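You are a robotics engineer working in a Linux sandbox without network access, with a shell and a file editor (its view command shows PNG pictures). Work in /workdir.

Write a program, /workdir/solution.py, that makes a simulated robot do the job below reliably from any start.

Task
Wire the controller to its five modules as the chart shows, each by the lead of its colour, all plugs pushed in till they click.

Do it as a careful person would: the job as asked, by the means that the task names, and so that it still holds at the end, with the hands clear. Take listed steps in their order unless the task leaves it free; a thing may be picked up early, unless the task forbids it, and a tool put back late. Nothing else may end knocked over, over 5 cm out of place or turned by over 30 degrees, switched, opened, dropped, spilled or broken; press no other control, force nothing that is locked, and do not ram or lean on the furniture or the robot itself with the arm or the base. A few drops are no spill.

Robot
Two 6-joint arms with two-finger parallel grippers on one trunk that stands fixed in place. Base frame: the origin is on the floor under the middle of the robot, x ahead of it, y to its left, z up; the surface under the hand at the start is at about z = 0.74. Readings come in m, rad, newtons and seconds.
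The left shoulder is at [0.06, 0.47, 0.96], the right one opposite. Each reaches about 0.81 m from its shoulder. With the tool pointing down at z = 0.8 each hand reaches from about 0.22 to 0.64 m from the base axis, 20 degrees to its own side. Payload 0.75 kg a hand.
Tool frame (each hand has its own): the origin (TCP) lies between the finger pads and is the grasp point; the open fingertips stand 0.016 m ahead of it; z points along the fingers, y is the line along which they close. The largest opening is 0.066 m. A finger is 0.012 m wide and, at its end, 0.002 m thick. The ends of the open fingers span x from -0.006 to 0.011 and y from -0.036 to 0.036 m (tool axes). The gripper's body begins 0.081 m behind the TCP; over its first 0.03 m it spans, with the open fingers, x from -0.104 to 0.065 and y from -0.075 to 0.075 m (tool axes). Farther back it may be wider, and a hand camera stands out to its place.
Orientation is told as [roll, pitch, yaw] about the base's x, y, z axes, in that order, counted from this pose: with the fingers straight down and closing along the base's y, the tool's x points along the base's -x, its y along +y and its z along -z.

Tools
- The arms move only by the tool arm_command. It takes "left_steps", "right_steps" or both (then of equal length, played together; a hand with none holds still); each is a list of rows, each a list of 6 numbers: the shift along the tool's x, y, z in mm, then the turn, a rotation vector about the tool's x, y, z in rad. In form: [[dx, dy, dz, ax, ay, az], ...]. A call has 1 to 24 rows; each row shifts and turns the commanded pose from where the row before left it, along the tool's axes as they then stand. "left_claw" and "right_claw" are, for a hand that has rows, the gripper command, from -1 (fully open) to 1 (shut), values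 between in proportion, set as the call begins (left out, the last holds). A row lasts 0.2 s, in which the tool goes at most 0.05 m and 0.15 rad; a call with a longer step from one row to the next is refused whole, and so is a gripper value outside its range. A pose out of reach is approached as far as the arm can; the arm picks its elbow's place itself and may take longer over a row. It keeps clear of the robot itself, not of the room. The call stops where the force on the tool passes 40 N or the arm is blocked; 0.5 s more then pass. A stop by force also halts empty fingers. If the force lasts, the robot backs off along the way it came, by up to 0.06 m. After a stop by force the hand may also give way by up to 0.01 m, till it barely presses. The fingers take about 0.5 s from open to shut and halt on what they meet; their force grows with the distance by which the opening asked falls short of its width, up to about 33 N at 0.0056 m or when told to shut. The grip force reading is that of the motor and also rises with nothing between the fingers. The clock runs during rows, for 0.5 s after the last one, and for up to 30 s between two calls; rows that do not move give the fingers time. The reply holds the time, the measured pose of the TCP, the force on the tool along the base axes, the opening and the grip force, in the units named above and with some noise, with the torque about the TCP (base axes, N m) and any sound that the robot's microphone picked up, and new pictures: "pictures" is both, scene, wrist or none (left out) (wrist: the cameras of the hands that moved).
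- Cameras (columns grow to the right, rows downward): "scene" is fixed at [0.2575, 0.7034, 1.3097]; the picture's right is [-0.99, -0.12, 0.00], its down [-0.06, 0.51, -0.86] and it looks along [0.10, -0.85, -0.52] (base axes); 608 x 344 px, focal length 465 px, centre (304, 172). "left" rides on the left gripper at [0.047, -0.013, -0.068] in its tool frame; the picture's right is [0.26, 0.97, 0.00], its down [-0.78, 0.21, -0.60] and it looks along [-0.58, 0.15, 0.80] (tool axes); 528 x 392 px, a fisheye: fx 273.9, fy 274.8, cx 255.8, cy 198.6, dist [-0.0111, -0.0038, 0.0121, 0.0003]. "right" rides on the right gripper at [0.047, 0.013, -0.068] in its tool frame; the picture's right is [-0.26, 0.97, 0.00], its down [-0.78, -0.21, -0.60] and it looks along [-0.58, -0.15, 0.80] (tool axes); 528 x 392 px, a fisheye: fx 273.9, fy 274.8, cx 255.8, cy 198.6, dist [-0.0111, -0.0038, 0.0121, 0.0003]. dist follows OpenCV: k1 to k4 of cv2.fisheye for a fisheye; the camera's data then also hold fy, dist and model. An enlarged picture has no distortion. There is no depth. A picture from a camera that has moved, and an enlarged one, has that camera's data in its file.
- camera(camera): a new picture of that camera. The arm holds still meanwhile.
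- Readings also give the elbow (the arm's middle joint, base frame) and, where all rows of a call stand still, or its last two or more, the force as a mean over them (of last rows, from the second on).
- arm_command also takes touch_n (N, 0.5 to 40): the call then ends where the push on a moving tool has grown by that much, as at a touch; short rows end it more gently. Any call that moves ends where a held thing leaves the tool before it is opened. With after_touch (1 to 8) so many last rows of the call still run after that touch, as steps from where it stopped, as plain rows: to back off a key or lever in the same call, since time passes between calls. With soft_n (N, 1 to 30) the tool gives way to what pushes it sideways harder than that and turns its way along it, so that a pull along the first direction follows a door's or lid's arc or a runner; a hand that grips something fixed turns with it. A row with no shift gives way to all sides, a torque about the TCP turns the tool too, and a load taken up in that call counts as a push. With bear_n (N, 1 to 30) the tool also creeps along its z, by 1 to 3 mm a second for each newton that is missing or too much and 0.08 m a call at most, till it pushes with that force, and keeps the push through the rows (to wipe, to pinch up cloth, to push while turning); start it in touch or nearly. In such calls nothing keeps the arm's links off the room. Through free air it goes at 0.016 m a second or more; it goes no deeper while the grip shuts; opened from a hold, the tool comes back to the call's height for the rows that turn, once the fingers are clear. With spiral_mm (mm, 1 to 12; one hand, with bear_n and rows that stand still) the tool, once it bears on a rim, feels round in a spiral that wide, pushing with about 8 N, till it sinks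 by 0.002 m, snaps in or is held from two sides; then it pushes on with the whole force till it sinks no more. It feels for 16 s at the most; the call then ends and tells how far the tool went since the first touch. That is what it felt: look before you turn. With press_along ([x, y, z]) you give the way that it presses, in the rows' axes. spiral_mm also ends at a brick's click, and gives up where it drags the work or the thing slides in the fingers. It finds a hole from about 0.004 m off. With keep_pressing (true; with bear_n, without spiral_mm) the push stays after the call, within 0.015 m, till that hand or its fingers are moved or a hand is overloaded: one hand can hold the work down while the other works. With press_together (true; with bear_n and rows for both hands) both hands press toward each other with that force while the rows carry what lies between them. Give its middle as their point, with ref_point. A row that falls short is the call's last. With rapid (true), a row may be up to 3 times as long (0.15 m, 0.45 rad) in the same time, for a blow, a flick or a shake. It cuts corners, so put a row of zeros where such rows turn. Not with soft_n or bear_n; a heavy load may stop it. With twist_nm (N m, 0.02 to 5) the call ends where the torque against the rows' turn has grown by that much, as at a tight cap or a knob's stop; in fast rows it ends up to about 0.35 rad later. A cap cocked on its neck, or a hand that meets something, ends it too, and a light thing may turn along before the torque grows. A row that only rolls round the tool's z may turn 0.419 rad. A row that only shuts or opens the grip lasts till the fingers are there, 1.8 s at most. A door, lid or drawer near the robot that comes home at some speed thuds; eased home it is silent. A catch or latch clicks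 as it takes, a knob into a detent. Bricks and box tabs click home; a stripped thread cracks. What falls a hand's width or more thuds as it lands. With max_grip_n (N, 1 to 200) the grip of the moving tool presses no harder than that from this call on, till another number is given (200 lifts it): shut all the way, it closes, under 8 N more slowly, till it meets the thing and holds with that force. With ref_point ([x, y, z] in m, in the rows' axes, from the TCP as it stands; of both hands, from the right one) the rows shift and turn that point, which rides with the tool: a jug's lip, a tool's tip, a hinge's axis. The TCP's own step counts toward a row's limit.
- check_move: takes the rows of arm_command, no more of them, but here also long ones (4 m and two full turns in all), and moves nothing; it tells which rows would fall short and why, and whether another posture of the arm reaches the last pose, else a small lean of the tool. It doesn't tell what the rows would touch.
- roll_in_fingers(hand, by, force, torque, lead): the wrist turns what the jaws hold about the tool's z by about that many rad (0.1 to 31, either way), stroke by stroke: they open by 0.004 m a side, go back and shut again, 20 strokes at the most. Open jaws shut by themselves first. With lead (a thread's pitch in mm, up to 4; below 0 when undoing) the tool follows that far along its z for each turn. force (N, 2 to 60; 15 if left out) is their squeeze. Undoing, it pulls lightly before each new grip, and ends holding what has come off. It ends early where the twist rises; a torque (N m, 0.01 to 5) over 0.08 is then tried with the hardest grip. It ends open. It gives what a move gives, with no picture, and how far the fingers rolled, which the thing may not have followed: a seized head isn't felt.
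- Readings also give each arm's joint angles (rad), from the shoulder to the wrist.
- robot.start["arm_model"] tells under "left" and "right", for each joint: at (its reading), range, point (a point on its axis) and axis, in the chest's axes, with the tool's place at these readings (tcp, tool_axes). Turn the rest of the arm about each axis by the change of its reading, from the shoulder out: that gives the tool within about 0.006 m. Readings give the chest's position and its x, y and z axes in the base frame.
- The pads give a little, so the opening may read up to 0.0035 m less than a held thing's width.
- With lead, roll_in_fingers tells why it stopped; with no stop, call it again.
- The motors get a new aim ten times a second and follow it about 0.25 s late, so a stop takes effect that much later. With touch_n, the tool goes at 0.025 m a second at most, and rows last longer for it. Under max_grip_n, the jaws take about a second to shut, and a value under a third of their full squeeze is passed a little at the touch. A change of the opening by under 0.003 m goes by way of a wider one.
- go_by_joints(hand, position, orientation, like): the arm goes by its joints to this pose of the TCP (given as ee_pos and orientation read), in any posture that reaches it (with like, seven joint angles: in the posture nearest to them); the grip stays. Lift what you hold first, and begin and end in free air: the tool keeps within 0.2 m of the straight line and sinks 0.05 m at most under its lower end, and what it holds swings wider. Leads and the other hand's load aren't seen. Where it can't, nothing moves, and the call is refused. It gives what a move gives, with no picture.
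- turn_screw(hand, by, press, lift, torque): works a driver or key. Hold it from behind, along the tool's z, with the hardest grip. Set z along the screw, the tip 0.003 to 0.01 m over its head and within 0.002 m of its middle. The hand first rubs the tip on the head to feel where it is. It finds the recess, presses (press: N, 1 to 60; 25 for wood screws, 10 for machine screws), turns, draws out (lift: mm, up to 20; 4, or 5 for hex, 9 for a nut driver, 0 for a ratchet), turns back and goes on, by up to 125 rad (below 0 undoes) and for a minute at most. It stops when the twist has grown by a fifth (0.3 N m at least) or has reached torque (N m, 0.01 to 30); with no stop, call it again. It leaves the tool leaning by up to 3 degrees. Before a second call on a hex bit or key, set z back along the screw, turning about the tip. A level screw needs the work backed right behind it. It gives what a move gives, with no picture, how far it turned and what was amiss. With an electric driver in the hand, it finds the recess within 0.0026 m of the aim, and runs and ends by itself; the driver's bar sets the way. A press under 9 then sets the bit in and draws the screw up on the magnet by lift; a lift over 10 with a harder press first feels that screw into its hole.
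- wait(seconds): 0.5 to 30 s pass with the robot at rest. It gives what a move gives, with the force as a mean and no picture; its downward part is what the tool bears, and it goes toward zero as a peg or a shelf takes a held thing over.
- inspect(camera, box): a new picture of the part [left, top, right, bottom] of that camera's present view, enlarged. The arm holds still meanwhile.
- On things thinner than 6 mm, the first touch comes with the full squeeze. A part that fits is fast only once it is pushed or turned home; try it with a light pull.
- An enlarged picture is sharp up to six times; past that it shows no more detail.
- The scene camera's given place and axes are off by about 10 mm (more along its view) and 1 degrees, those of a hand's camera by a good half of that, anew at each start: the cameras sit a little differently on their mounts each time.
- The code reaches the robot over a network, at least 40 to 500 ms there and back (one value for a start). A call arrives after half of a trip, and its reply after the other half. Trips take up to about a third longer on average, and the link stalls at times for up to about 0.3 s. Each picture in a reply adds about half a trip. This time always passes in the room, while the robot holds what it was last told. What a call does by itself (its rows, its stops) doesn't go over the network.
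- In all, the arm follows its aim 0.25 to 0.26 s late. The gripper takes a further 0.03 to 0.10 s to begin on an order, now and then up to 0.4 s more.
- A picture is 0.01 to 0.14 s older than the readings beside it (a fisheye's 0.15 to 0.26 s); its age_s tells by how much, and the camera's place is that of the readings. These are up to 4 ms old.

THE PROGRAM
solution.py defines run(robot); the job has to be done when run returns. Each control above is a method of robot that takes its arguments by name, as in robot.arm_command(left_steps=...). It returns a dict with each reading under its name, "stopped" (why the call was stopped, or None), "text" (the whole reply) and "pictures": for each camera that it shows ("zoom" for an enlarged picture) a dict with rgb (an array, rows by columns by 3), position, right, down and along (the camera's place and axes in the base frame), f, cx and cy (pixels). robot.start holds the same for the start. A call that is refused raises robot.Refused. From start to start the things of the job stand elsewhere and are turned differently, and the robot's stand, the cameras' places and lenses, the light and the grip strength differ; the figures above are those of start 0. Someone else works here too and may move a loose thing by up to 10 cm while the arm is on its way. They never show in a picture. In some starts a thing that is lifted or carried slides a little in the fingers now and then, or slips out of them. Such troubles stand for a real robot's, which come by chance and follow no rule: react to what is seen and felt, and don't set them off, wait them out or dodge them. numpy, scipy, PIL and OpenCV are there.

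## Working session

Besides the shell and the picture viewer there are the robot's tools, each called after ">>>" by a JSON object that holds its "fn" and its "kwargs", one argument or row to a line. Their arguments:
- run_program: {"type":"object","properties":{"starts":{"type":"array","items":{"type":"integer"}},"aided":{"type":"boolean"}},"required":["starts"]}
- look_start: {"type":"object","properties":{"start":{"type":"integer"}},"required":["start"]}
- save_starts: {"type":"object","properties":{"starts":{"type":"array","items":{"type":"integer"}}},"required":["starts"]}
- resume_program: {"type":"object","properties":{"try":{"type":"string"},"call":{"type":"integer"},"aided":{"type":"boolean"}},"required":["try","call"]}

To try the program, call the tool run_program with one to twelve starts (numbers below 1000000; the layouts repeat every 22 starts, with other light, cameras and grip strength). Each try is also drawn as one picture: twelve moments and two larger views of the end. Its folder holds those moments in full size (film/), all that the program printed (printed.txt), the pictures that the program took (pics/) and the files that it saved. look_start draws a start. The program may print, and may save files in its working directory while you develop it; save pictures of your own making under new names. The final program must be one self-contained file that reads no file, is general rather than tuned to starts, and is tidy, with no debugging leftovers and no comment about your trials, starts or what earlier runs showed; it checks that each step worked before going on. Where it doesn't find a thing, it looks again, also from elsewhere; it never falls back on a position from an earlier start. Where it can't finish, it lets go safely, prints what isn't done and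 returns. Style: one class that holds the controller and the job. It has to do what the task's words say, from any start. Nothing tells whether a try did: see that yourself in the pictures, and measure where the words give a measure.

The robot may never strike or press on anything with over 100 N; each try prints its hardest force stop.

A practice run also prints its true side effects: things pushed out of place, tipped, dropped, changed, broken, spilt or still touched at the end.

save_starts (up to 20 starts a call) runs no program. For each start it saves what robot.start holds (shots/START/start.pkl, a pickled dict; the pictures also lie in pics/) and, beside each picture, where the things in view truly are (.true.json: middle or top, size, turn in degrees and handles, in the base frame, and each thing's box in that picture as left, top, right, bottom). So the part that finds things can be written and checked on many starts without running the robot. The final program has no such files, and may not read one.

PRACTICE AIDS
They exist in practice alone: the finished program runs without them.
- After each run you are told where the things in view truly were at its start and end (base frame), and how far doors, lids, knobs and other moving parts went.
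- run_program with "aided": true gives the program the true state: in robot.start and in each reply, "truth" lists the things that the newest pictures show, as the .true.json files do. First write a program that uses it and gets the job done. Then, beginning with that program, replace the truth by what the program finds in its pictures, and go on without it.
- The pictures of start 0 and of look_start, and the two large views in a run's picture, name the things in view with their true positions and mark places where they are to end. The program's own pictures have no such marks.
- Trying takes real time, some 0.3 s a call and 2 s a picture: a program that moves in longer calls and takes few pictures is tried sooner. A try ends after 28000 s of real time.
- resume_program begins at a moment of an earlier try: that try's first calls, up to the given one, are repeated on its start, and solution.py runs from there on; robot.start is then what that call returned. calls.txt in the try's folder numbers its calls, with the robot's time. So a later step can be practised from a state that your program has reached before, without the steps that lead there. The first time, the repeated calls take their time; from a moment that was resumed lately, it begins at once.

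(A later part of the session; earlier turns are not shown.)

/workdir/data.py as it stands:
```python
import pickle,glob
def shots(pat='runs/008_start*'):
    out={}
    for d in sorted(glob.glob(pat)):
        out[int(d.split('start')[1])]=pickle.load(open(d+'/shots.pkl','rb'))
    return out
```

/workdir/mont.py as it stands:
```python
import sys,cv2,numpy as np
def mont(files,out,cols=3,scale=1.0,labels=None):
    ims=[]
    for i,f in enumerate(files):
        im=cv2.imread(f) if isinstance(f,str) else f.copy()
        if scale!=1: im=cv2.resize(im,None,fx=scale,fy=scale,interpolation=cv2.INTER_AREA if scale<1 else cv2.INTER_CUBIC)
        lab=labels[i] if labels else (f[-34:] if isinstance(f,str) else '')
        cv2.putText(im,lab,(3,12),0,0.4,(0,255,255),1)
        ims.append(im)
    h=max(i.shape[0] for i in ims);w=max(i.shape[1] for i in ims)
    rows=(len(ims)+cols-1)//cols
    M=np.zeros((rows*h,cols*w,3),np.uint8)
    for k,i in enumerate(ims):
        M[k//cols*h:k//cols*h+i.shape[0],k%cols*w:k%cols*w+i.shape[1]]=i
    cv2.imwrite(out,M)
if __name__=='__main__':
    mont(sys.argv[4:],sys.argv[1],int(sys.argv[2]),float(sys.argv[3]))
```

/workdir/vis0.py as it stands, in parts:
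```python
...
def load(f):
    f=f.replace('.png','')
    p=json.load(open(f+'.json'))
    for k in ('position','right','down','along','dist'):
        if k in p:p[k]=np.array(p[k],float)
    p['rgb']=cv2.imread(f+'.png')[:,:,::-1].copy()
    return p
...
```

```bash
cd /workdir && cat t14.py | head -60; cat t15.py | head -60; cat plot.py; ls shots/0 shots/0/pics; python3 - <<'E'
import json
d=json.load(open('shots/0/pics/000_scene.true.json'))
for t in (d if isinstance(d,list) else d.get('things',d)): print(t)
E
```

```text
from vis4 import *
import mont
S,M,E=pickle.load(open('runs/010_start18/shots.pkl','rb'))
GRIP=np.array([2,0,11.5])*MM;R=toolR(20,0).T
H=pose(R,GRIP+R@[0.004,0,0]);ims=[]
for i,p in enumerate(S):
    if i<3:continue
    prep(p,M);p['T']=pose(np.eye(3),[-0.525,-0.09,-0.74])@pose(p['rot'],p['pos'])@E@M;classify(p)
    tool=p['T']@inv(M)
    if i<6:
        f,v=fit_plug(p,lying(0.4-0.523,0.157-0.09,np.radians(-19)),'green',np.r_[0.004,0.004,0.003,1e-4,0.02,0.1])
        print(i,f.x*1000,f.hits,f.seen,np.sqrt(np.diag(f.cov))*1000,(inv(tool)@f.T)[:3,3]*1000)
    else:
        f,v=fit_plug(p,tool@H,'green',np.r_[0.004,0.001,0.003,1e-4,0.08,0.015])
        print(i,f.x*1000,f.hits,f.seen,np.sqrt(np.diag(f.cov))*1000,'tip',apply(f.T,np.array([0.025,0,0]))*1000)
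        rail=pose(np.eye(3),[0,0,0.04])
        g,vv=fit_rail(p,p['T'],rail,np.r_[[0.002]*3,[0.012]*3],[int(r*p['f']/274) for r in (10,8,6,4,3)])
        print('    rail',g.x*1000,g.hits,g.seen,'tip',apply(g.T@inv(p['T'])@f.T,np.array([0.025,0,0]))*1000)
        ims+=[draw(vv,g)[0][::-1,::-1]] if i>7 else []
    ims+=[draw(v,f)[0][::-1,::-1]]
mont.mont(ims[2:],'tmp/m.png',5,0.7)
from vis4 import *
import data
m=data.shots('runs/012_start0')[0][-1]['left'];a=make_arm(m,np.array([0,0,0.96]))
print(a.limits.T, a.at, a.point)
q0=np.array([0.8,0.5,1.6,0,1.0,0.8])
for tilt,roll in ((20,0),(20,12),(20,24),(30,0),(30,12)):
    out=[]
    for y in (0.36,0.3,0.2,0.1,0.05,0.02,0,-0.02,-0.04,-0.06):
        R=toolR(tilt,0,-roll);q,e=inverse(a,np.array([0.504,y,0.78])-R@[0.002,0,0.0115],R,q0)
        out.append(f'{y}:{q[2]:.2f}/{q[4]:.2f}' if e<1e-4 else f'{y}:--')
    print(tilt,roll,' '.join(out))
for x in (0.47,0.42,0.36,0.30,0.25):
  for yaw in (90,45,0,-45,-90,180):
    out=[]
    for y in (0.38,0.3,0.2,0.1,0.05,0,-0.05,-0.1,-0.15):
        R=toolR(20,yaw);s=q0.copy();s[5]=(0.8+np.radians(yaw)+np.pi)%(2*np.pi)-np.pi;q,e=inverse(a,np.array([x,y,0.76]),R,s)
        out.append(f'{y}:{q[2]:.1f}/{q[4]:.1f}/{q[5]:.1f}' if e<1e-4 else f'{y}:--')
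    print(x,yaw,' '.join(out))
import cv2,numpy as np
def scat(series,w=400,h=300,title='',xr=None,yr=None,line=False):
    im=np.full((h,w,3),255,np.uint8)
    X=np.concatenate([s[0] for s in series]);Y=np.concatenate([s[1] for s in series])
    xr=xr or (X.min(),X.max());yr=yr or (Y.min(),Y.max())
    f=lambda x,y:(int(20+(x-xr[0])/(xr[1]-xr[0]+1e-12)*(w-40)),int(h-20-(y-yr[0])/(yr[1]-yr[0]+1e-12)*(h-40)))
    cv2.line(im,f(xr[0],0),f(xr[1],0),(200,200,200));cv2.line(im,f(0,yr[0]),f(0,yr[1]),(200,200,200))
    cols=[(255,0,0),(0,0,255),(0,150,0),(0,0,0),(200,0,200),(0,170,220),(200,200,0),(120,120,120)]
    for i,s in enumerate(series):
        P=[f(x,y) for x,y in zip(*s)]
        for p in P:cv2.circle(im,p,2,cols[i%8],-1)
        if line: cv2.polylines(im,[np.array(P)],False,cols[i%8])
    cv2.putText(im,f'{title} x[{xr[0]:.3g},{xr[1]:.3g}] y[{yr[0]:.3g},{yr[1]:.3g}]',(5,h-5),0,0.4,(0,0,0))
    return im
shots/0:
pics
start.pkl

shots/0/pics:
000_left.json
000_left.png
000_left.true.json
000_right.json
000_right.png
000_right.true.json
000_scene.json
000_scene.png
000_scene.true.json
{'name': 'green lead', 'centre': [0.272, 0.111, 0.743], 'corners': [[0.206, 0.132, 0.742], [0.205, 0.085, 0.742], [0.362, 0.088, 0.747], [0.36, 0.142, 0.747]], 'top_z': 0.747, 'box': [295, 245, 392, 277]}
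{'name': 'green plug', 'centre': [0.382, 0.143, 0.747], 'size': [0.015, 0.015, 0.05], 'yaw': -87.0, 'tilt': 90, 'foot_top_z': [0.74, 0.755], 'box': [266, 261, 295, 271]}
{'name': 'green plug', 'centre': [0.385, 0.089, 0.747], 'size': [0.015, 0.015, 0.05], 'yaw': -87.0, 'tilt': 90, 'foot_top_z': [0.74, 0.755], 'box': [271, 240, 298, 250]}
{'name': 'white lead', 'centre': [0.28, -0.12, 0.745], 'corners': [[0.215, -0.094, 0.749], [0.211, -0.14, 0.743], [0.369, -0.147, 0.747], [0.369, -0.095, 0.747]], 'top_z': 0.749, 'box': [308, 174, 387, 194]}
{'name': 'white plug', 'centre': [0.392, -0.094, 0.747], 'size': [0.015, 0.015, 0.05], 'yaw': -86.0, 'tilt': 90, 'foot_top_z': [0.738, 0.756], 'box': [285, 184, 308, 191]}
{'name': 'white plug', 'centre': [0.391, -0.147, 0.747], 'size': [0.015, 0.015, 0.05], 'yaw': -91.0, 'tilt': 90, 'foot_top_z': [0.738, 0.756], 'box': [289, 170, 311, 178]}
{'name': 'black lead', 'centre': [0.352, -0.089, 0.744], 'corners': [[0.288, -0.065, 0.743], [0.283, -0.111, 0.742], [0.44, -0.114, 0.747], [0.442, -0.059, 0.747]], 'top_z': 0.747, 'box': [271, 180, 352, 202]}
{'name': 'black plug', 'centre': [0.465, -0.058, 0.747], 'size': [0.015, 0.015, 0.05], 'yaw': -87.0, 'tilt': 90, 'foot_top_z': [0.74, 0.755], 'box': [247, 191, 271, 198]}
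{'name': 'black plug', 'centre': [0.463, -0.113, 0.747], 'size': [0.015, 0.015, 0.05], 'yaw': -88.0, 'tilt': 90, 'foot_top_z': [0.74, 0.755], 'box': [254, 176, 277, 184]}
{'name': 'yellow lead', 'centre': [0.37, 0.191, 0.743], 'corners': [[0.298, 0.21, 0.742], [0.439, 0.123, 0.747], [0.456, 0.174, 0.747], [0.321, 0.24, 0.742]], 'top_z': 0.747, 'box': [234, 255, 328, 319]}
{'name': 'yellow plug', 'centre': [0.478, 0.167, 0.747], 'size': [0.015, 0.015, 0.05], 'yaw': -109.0, 'tilt': 90, 'foot_top_z': [0.74, 0.755], 'box': [210, 264, 235, 278]}
{'name': 'yellow plug', 'centre': [0.461, 0.116, 0.747], 'size': [0.015, 0.015, 0.05], 'yaw': -109.0, 'tilt': 90, 'foot_top_z': [0.74, 0.755], 'box': [228, 245, 253, 258]}
{'name': 'red lead', 'centre': [0.333, -0.039, 0.744], 'corners': [[0.264, -0.058, 0.743], [0.288, -0.091, 0.746], [0.421, -0.012, 0.747], [0.392, 0.034, 0.747]], 'top_z': 0.747, 'box': [276, 191, 357, 226]}
{'name': 'red plug', 'centre': [0.411, 0.047, 0.747], 'size': [0.015, 0.015, 0.05], 'yaw': -58.0, 'tilt': 90, 'foot_top_z': [0.739, 0.756], 'box': [262, 223, 287, 235]}
{'name': 'red plug', 'centre': [0.441, 0.0, 0.747], 'size': [0.015, 0.015, 0.05], 'yaw': -57.0, 'tilt': 90, 'foot_top_z': [0.739, 0.756], 'box': [252, 207, 277, 218]}
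{'name': 'top cover', 'centre': [0.433, -0.355, 0.747], 'size': [0.05, 0.05, 0.014], 'yaw': -90.0, 'tilt': 0, 'foot_top_z': [0.74, 0.754], 'box': [286, 125, 305, 137]}
```

```bash
cd /workdir && python3 - <<'E'
import cv2,mont
ims=[cv2.imread(f'shots/{s}/pics/000_scene.png')[110:344,90:430] for s in range(22)]
mont.mont(ims,'tmp/m.png',5,1.1,[str(i) for i in range(22)])
E
```

```text
(no output)
```

View /workdir/tmp/m.png

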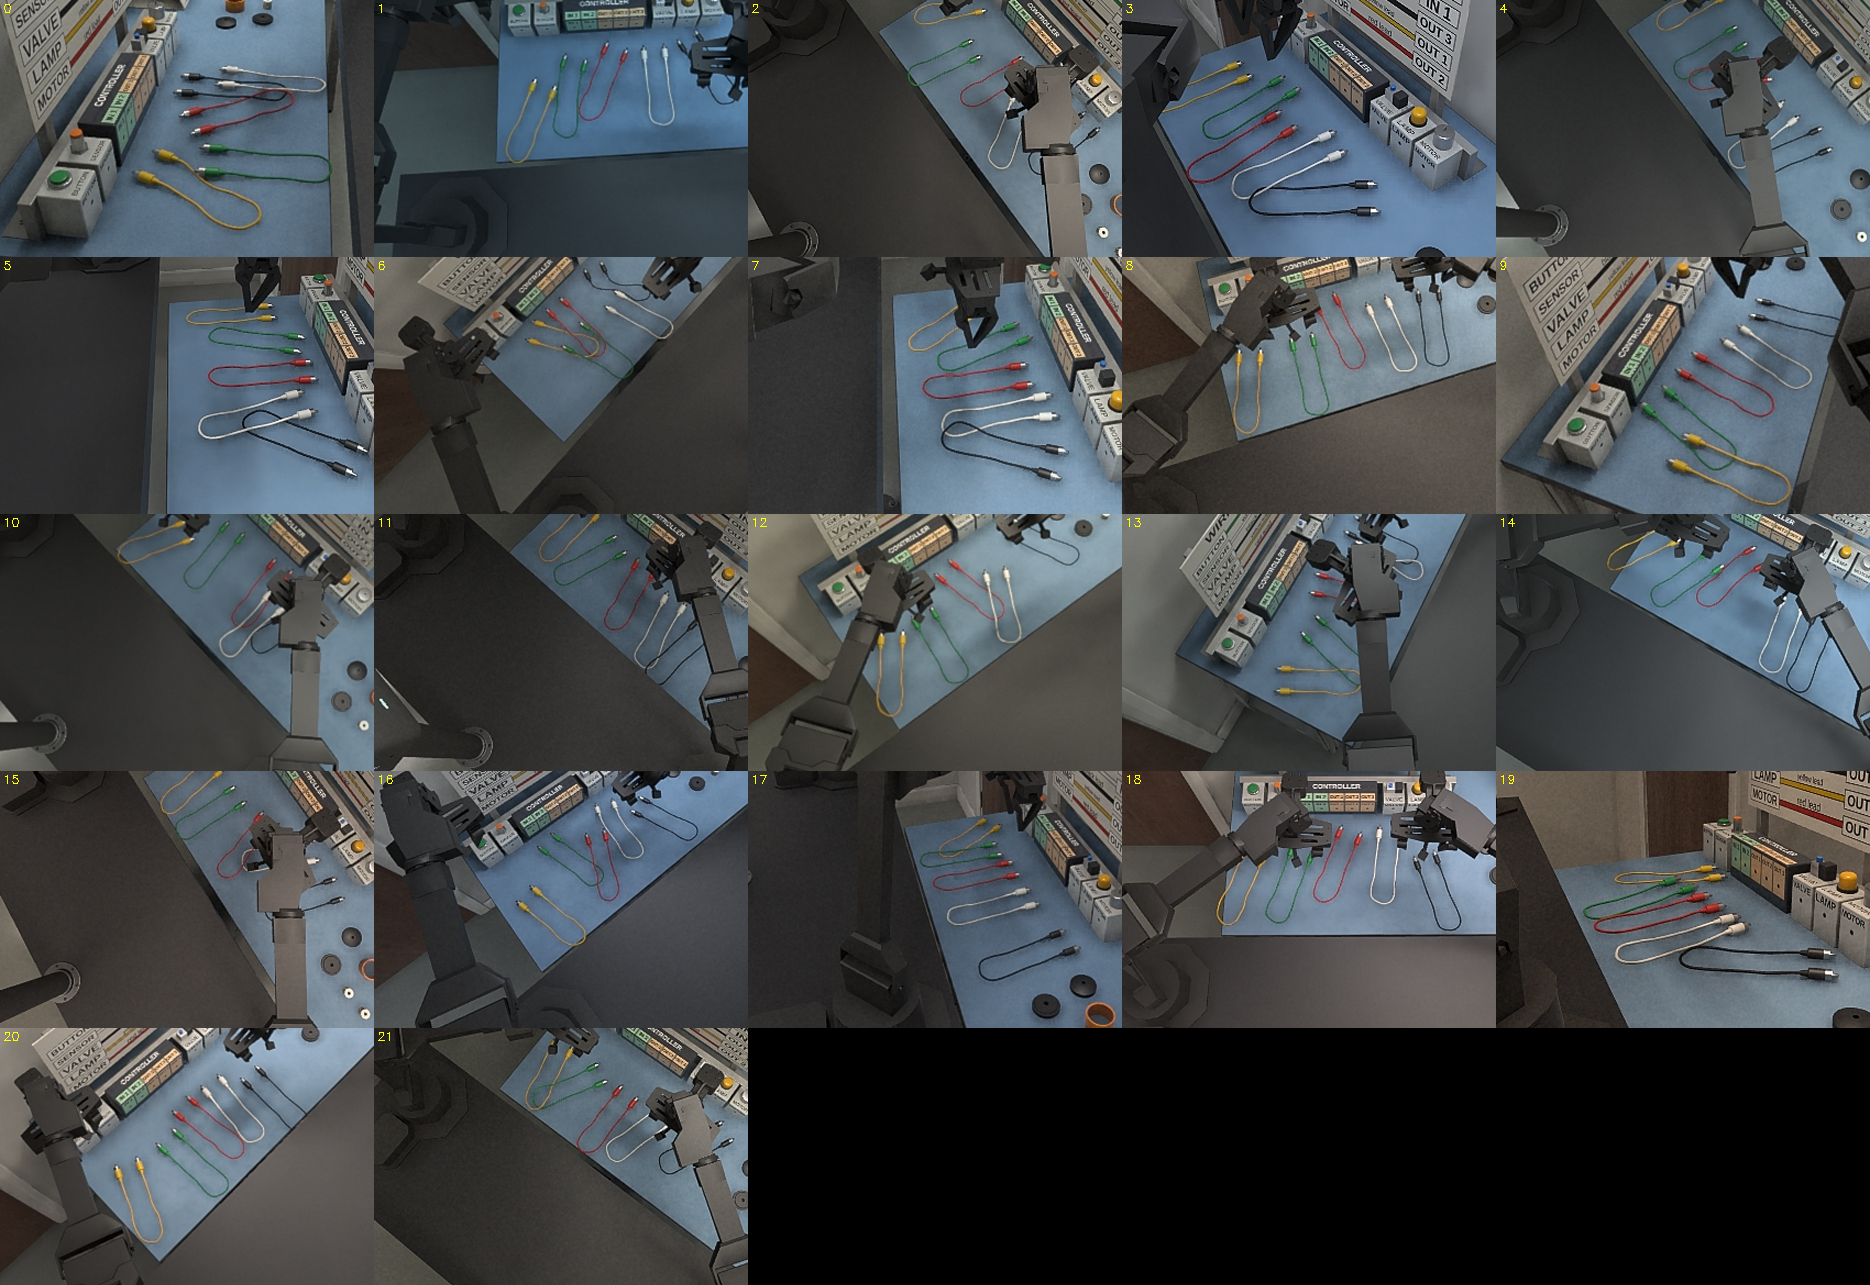

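```bash
cd /workdir && cat runs/010_start18/log.txt | cut -c1-400 | tail -32; sed -n '/^def run/,$p' runs/011_start18/solution.py; cat runs/011_start18/log.txt | cut -c1-300 | grep -v "^left_\|^right_\|^chest" | head -40; grep -n "def prep" -A12 vis*.py | head -40; python3 - <<'E'
import pickle
s=pickle.load(open('shots/3/start.pkl','rb'))
print({k:(v if k not in('pictures','arm_model','text') else '..') for k,v in s.items()})
print(s['arm_model']['left']['range'])
S,M,E=pickle.load(open('runs/010_start18/shots.pkl','rb'))
for p in S[-2:]: print({k:(v if k!='rgb' else v.shape) for k,v in p.items() if k in('rgb','f','fy','cx','cy','dist','along','right','age_s','model')})
E
```

```text
right_elbow: [0.0068, -0.4861, 1.2609]
left joints allow a turn about the tool's z of: [3.84, -2.094]
chest position: [-0.0, -0.0, 0.9601]
chest axes: [[1.0, 0.0, 0.0], [0.0, 1.0, 0.0], [0.0, 0.0, 1.0]]
go 1 [ 0.6682 -3.346   1.7943] [ 0.3  0.2 -2.9] 0.0133
go 2 [-0.2273  0.224   0.0943] [ 0.6 -0.4 -3.8] 0.0133
go 2 [0.5727 0.024  0.2943] [-6.4  4.4  1. ] 0.0133
time_s: 27.0
left_ee_pos: [0.4971, 0.1282, 0.7931]
left_orientation: [-0.026, -0.325, 0.035]
left_contact_force: [0.3, -2.6, 2.5]
left_mean force: [-11.8, 6.9, 3.25]
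left_torque: [0.05, 0.03, 0.05]
left_opening: 0.0133
left_gripper_force: 33.1
left_joint angles: [0.737, 0.75, 0.0, 1.368, -0.29, 0.789, 0.948]
left_elbow: [0.2439, 0.3029, 1.139]
right_ee_pos: [0.2971, -0.4003, 1.0539]
right_orientation: [0.002, -0.016, -0.004]
right_contact_force: [0.4, 1.4, 0.3]
right_mean force: [1.28, 0.92, 0.23]
right_torque: [-0.03, 0.06, -0.04]
right_opening: 0.066
right_gripper_force: 0.0
right_joint angles: [0.288, -0.379, 0.0, 1.974, -0.003, 1.532, 0.29]
right_elbow: [0.0068, -0.4861, 1.2609]
left joints allow a turn about the tool's z of: [4.014, -2.094]
the left tool went since the first touch: [0.0085, 0.0015, -0.0002]
chest position: [-0.0001, -0.0, 0.9601]
chest axes: [[1.0, 0.0, 0.0002], [0.0, 1.0, 0.0], [-0.0002, 0.0, 1.0]]
heard: snap
stopped in row 3 (left hand): it sank and bears again, or is held from two sides; the commanded pose is now the measured one
def run(robot):
    log=open('log.txt','w')
    def say(*x): print(*x,file=log,flush=True)
    def rep(tag,r):
        t=r['text'].split('\n')
        say(tag,r['left_ee_pos'],r['left_orientation'],r['left_contact_force'],r.get('left_mean force'),r['left_opening'],[l for l in t if 'heard' in l or 'went' in l],r['stopped'])
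    say(list(robot.start.keys()))
    fw=toolR(20,0).T@[1,0,0]
    rep('start',robot.start)
    r=robot.arm_command(left_steps=[[0]*6]*8,bear_n=25,press_along=fw.tolist());rep('25',r);say(list(r.keys()))
    for i in range(16):
        r=robot.arm_command(left_steps=[[*(-fw*2),0,0,0],[0]*6,[0]*6]);rep('pull',r)
    robot.inspect(camera='left',box=[150,50,390,290])
['stopped', 'text', 'time_s', 'left_ee_pos', 'left_orientation', 'left_contact_force', 'left_mean force', 'left_torque', 'left_opening', 'left_gripper_force', 'left_joint angles', 'left_elbow', 'right_ee_pos', 'right_orientation', 'right_contact_force', 'right_mean force', 'right_torque', 'right_ope
start [0.4972, 0.1284, 0.7932] [-0.026, -0.325, 0.035] [0.8, -2.0, 3.0] [-11.58, 7.04, 3.1] 0.0133 ['the left tool went since the first touch: [0.0085, 0.0015, -0.0002]', 'heard: snap'] stopped in row 3 (left hand): it sank and bears again, or is held from two sides; the commanded pose is now the me
25 [0.4984, 0.1271, 0.7892] [0.007, -0.278, 0.03] [0.0, -2.5, 4.0] [-18.08, 11.71, 8.58] 0.0136 [] stopped in row 7 (left hand): the force on the tool passed its limit at 40 N (the readings are from after the stop); the commanded pose is now the measured one
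['stopped', 'text', 'time_s', 'left_ee_pos', 'left_orientation', 'left_contact_force', 'left_mean force', 'left_torque', 'left_opening', 'left_gripper_force', 'left_joint angles', 'left_elbow', 'right_ee_pos', 'right_orientation', 'right_contact_force', 'right_mean force', 'right_torque', 'right_ope
pull [0.4981, 0.1276, 0.7892] [0.005, -0.283, 0.029] [0.8, 0.2, 1.1] [3.19, -2.57, 1.85] 0.0136 [] None
pull [0.4981, 0.1278, 0.7892] [0.005, -0.281, 0.029] [3.9, -1.6, -0.3] [4.12, -2.71, 0.24] 0.0136 [] None
pull [0.4981, 0.1279, 0.7891] [0.004, -0.284, 0.03] [7.9, -5.9, -0.1] [7.78, -5.6, 0.28] 0.0136 [] None
pull [0.4979, 0.1281, 0.7892] [0.0, -0.288, 0.03] [8.2, -7.1, -1.4] [9.79, -6.61, -1.13] 0.0133 [] None
pull [0.4979, 0.1282, 0.7892] [-0.002, -0.293, 0.03] [13.4, -8.2, -2.0] [11.5, -7.96, -1.8] 0.0133 [] None
pull [0.4977, 0.1284, 0.7893] [-0.004, -0.295, 0.032] [15.2, -9.1, -4.0] [14.3, -9.4, -3.42] 0.0133 [] None
pull [0.4975, 0.1287, 0.7896] [-0.005, -0.3, 0.032] [15.8, -10.5, -4.7] [16.96, -10.83, -4.75] 0.0133 [] None
pull [0.4967, 0.1288, 0.7899] [-0.009, -0.304, 0.031] [17.9, -12.2, -5.9] [18.44, -11.65, -5.47] 0.0133 [] None
pull [0.4943, 0.1288, 0.7899] [-0.007, -0.302, 0.033] [17.7, -10.6, -5.5] [17.88, -10.89, -5.43] 0.0133 [] None
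pull [0.4798, 0.129, 0.7843] [0.016, -0.274, 0.024] [4.8, -4.2, -2.6] [5.07, -3.72, -2.24] 0.0133 ['heard: pop'] None
pull [0.4777, 0.1296, 0.7828] [0.017, -0.27, 0.026] [6.0, -4.7, -2.4] [6.05, -4.69, -2.9] 0.0133 [] None
pull [0.4754, 0.1308, 0.7826] [0.017, -0.267, 0.028] [7.2, -5.2, -3.6] [6.0, -5.32, -3.14] 0.0133 [] None
pull [0.4733, 0.1307, 0.7833] [0.017, -0.269, 0.028] [5.4, -5.0, -2.8] [5.96, -5.07, -2.87] 0.0133 [] None
pull [0.4712, 0.1301, 0.7834] [0.017, -0.269, 0.028] [5.5, -5.3, -3.3] [5.56, -5.31, -3.0] 0.0133 [] None
pull [0.4693, 0.1298, 0.7839] [0.017, -0.269, 0.028] [5.7, -4.7, -2.6] [5.82, -4.68, -3.18] 0.0133 [] None
pull [0.4676, 0.1297, 0.7837] [0.017, -0.269, 0.028] [5.5, -4.8, -2.2] [5.42, -4.56, -2.72] 0.0133 [] None
vis2.py:30:def prep(p,M):
vis2.py-31-    p['M']=M;p['T']=pose(p['rot'],p['pos'])@M
vis2.py-32-    p['mask']=finger_mask(p,M)
vis2.py-33-    if 'dist' in p: p['mask']|=(rays(p)[...,2]<np.cos(1.07)).astype(np.uint8)
vis2.py-34-    return p
vis2.py-35-def rectify(p,T,P):
vis2.py-36-    C=apply(inv(T),P);uv=project(p,C)
vis2.py-37-    ok=inside(p,uv,1)&(C[...,2]>0.01)&(sample(p['mask'],uv)==0)
vis2.py-38-    return sample(p['rgb'].astype(np.float32),uv),ok
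vis2.py-39-SOCKETS={'BUTTON':214.5,'SENSOR':150.,'IN 1':80.,'IN 2':40.,'OUT 1':0.,'OUT 2':-40.,'OUT 3':-80.,'VALVE':-148.,'LAMP':-210.,'MOTOR':-272.}
vis2.py-40-G0=dict(r=3.2,pw=18.5,pb=-18.1,pt=38.1,mw=27.,cb=-40.3,mb=-38.6,px=0.,mx=0.,cx=0.,mz=0.,**SOCKETS)
vis2.py-41-def ring(c,r,n):
vis2.py-42-    a=(np.arange(n)+0.5)*2*np.pi/n;d=np.c_[0*a,np.cos(a),np.sin(a)];P=np.array(c)+r*d
{'stopped': None, 'text': '..', 'time_s': 0.0, 'left_ee_pos': [0.341, 0.0924, 1.012], 'left_orientation': [0.017, 0.014, -0.004], 'left_contact_force': [0.1, -0.3, 0.0], 'left_torque': [-0.03, 0.0, -0.03], 'left_opening': 0.066, 'left_gripper_force': 0.0, 'left_joint angles': [0.93, 0.415, 0.0, 1.15, 0.002, 1.599, 0.927], 'left_elbow': [0.1649, 0.3289, 1.21], 'right_ee_pos': [0.3073, -0.1745, 1.0731], 'right_orientation': [-0.016, 0.012, 0.005], 'right_contact_force': [0.1, -1.4, -0.5], 'right_torque': [0.01, -0.02, -0.03], 'right_opening': 0.066, 'right_gripper_force': 0.1, 'right_joint angles': [0.874, 0.103, 0.0, 1.4, 0.0, 1.66, 0.869], 'right_elbow': [0.1181, -0.4011, 1.2519], 'chest position': [0.0002, -0.0, 0.9601], 'chest axes': [[1.0, 0.0004, 0.0], [-0.0004, 1.0, 0.0], [0.0, 0.0, 1.0]], 'pictures': '..', 'arm_model': '..'}
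[[-3.05433, 3.05433], [-1.81514, 1.22173], [0.0, 0.0], [0.03491, 3.10669], [-3.05433, 3.05433], [-1.8326, 2.19911], [-3.05433, 3.05433]]
{'right': array([-0.2671,  0.9579, -0.1051]), 'along': array([ 0.7995,  0.1595, -0.5792]), 'f': 496.4, 'cx': 227.3, 'cy': 335.4, 'age_s': 0.216, 'rgb': (528, 528, 3)}
{'right': array([-0.267 ,  0.958 , -0.1051]), 'along': array([ 0.7995,  0.1594, -0.5791]), 'f': 273.9, 'cx': 255.8, 'cy': 198.6, 'fy': 274.8, 'dist': array([-0.0111, -0.0038,  0.0121,  0.0003]), 'model': 'fisheye', 'age_s': 0.196, 'rgb': (392, 528, 3)}
```

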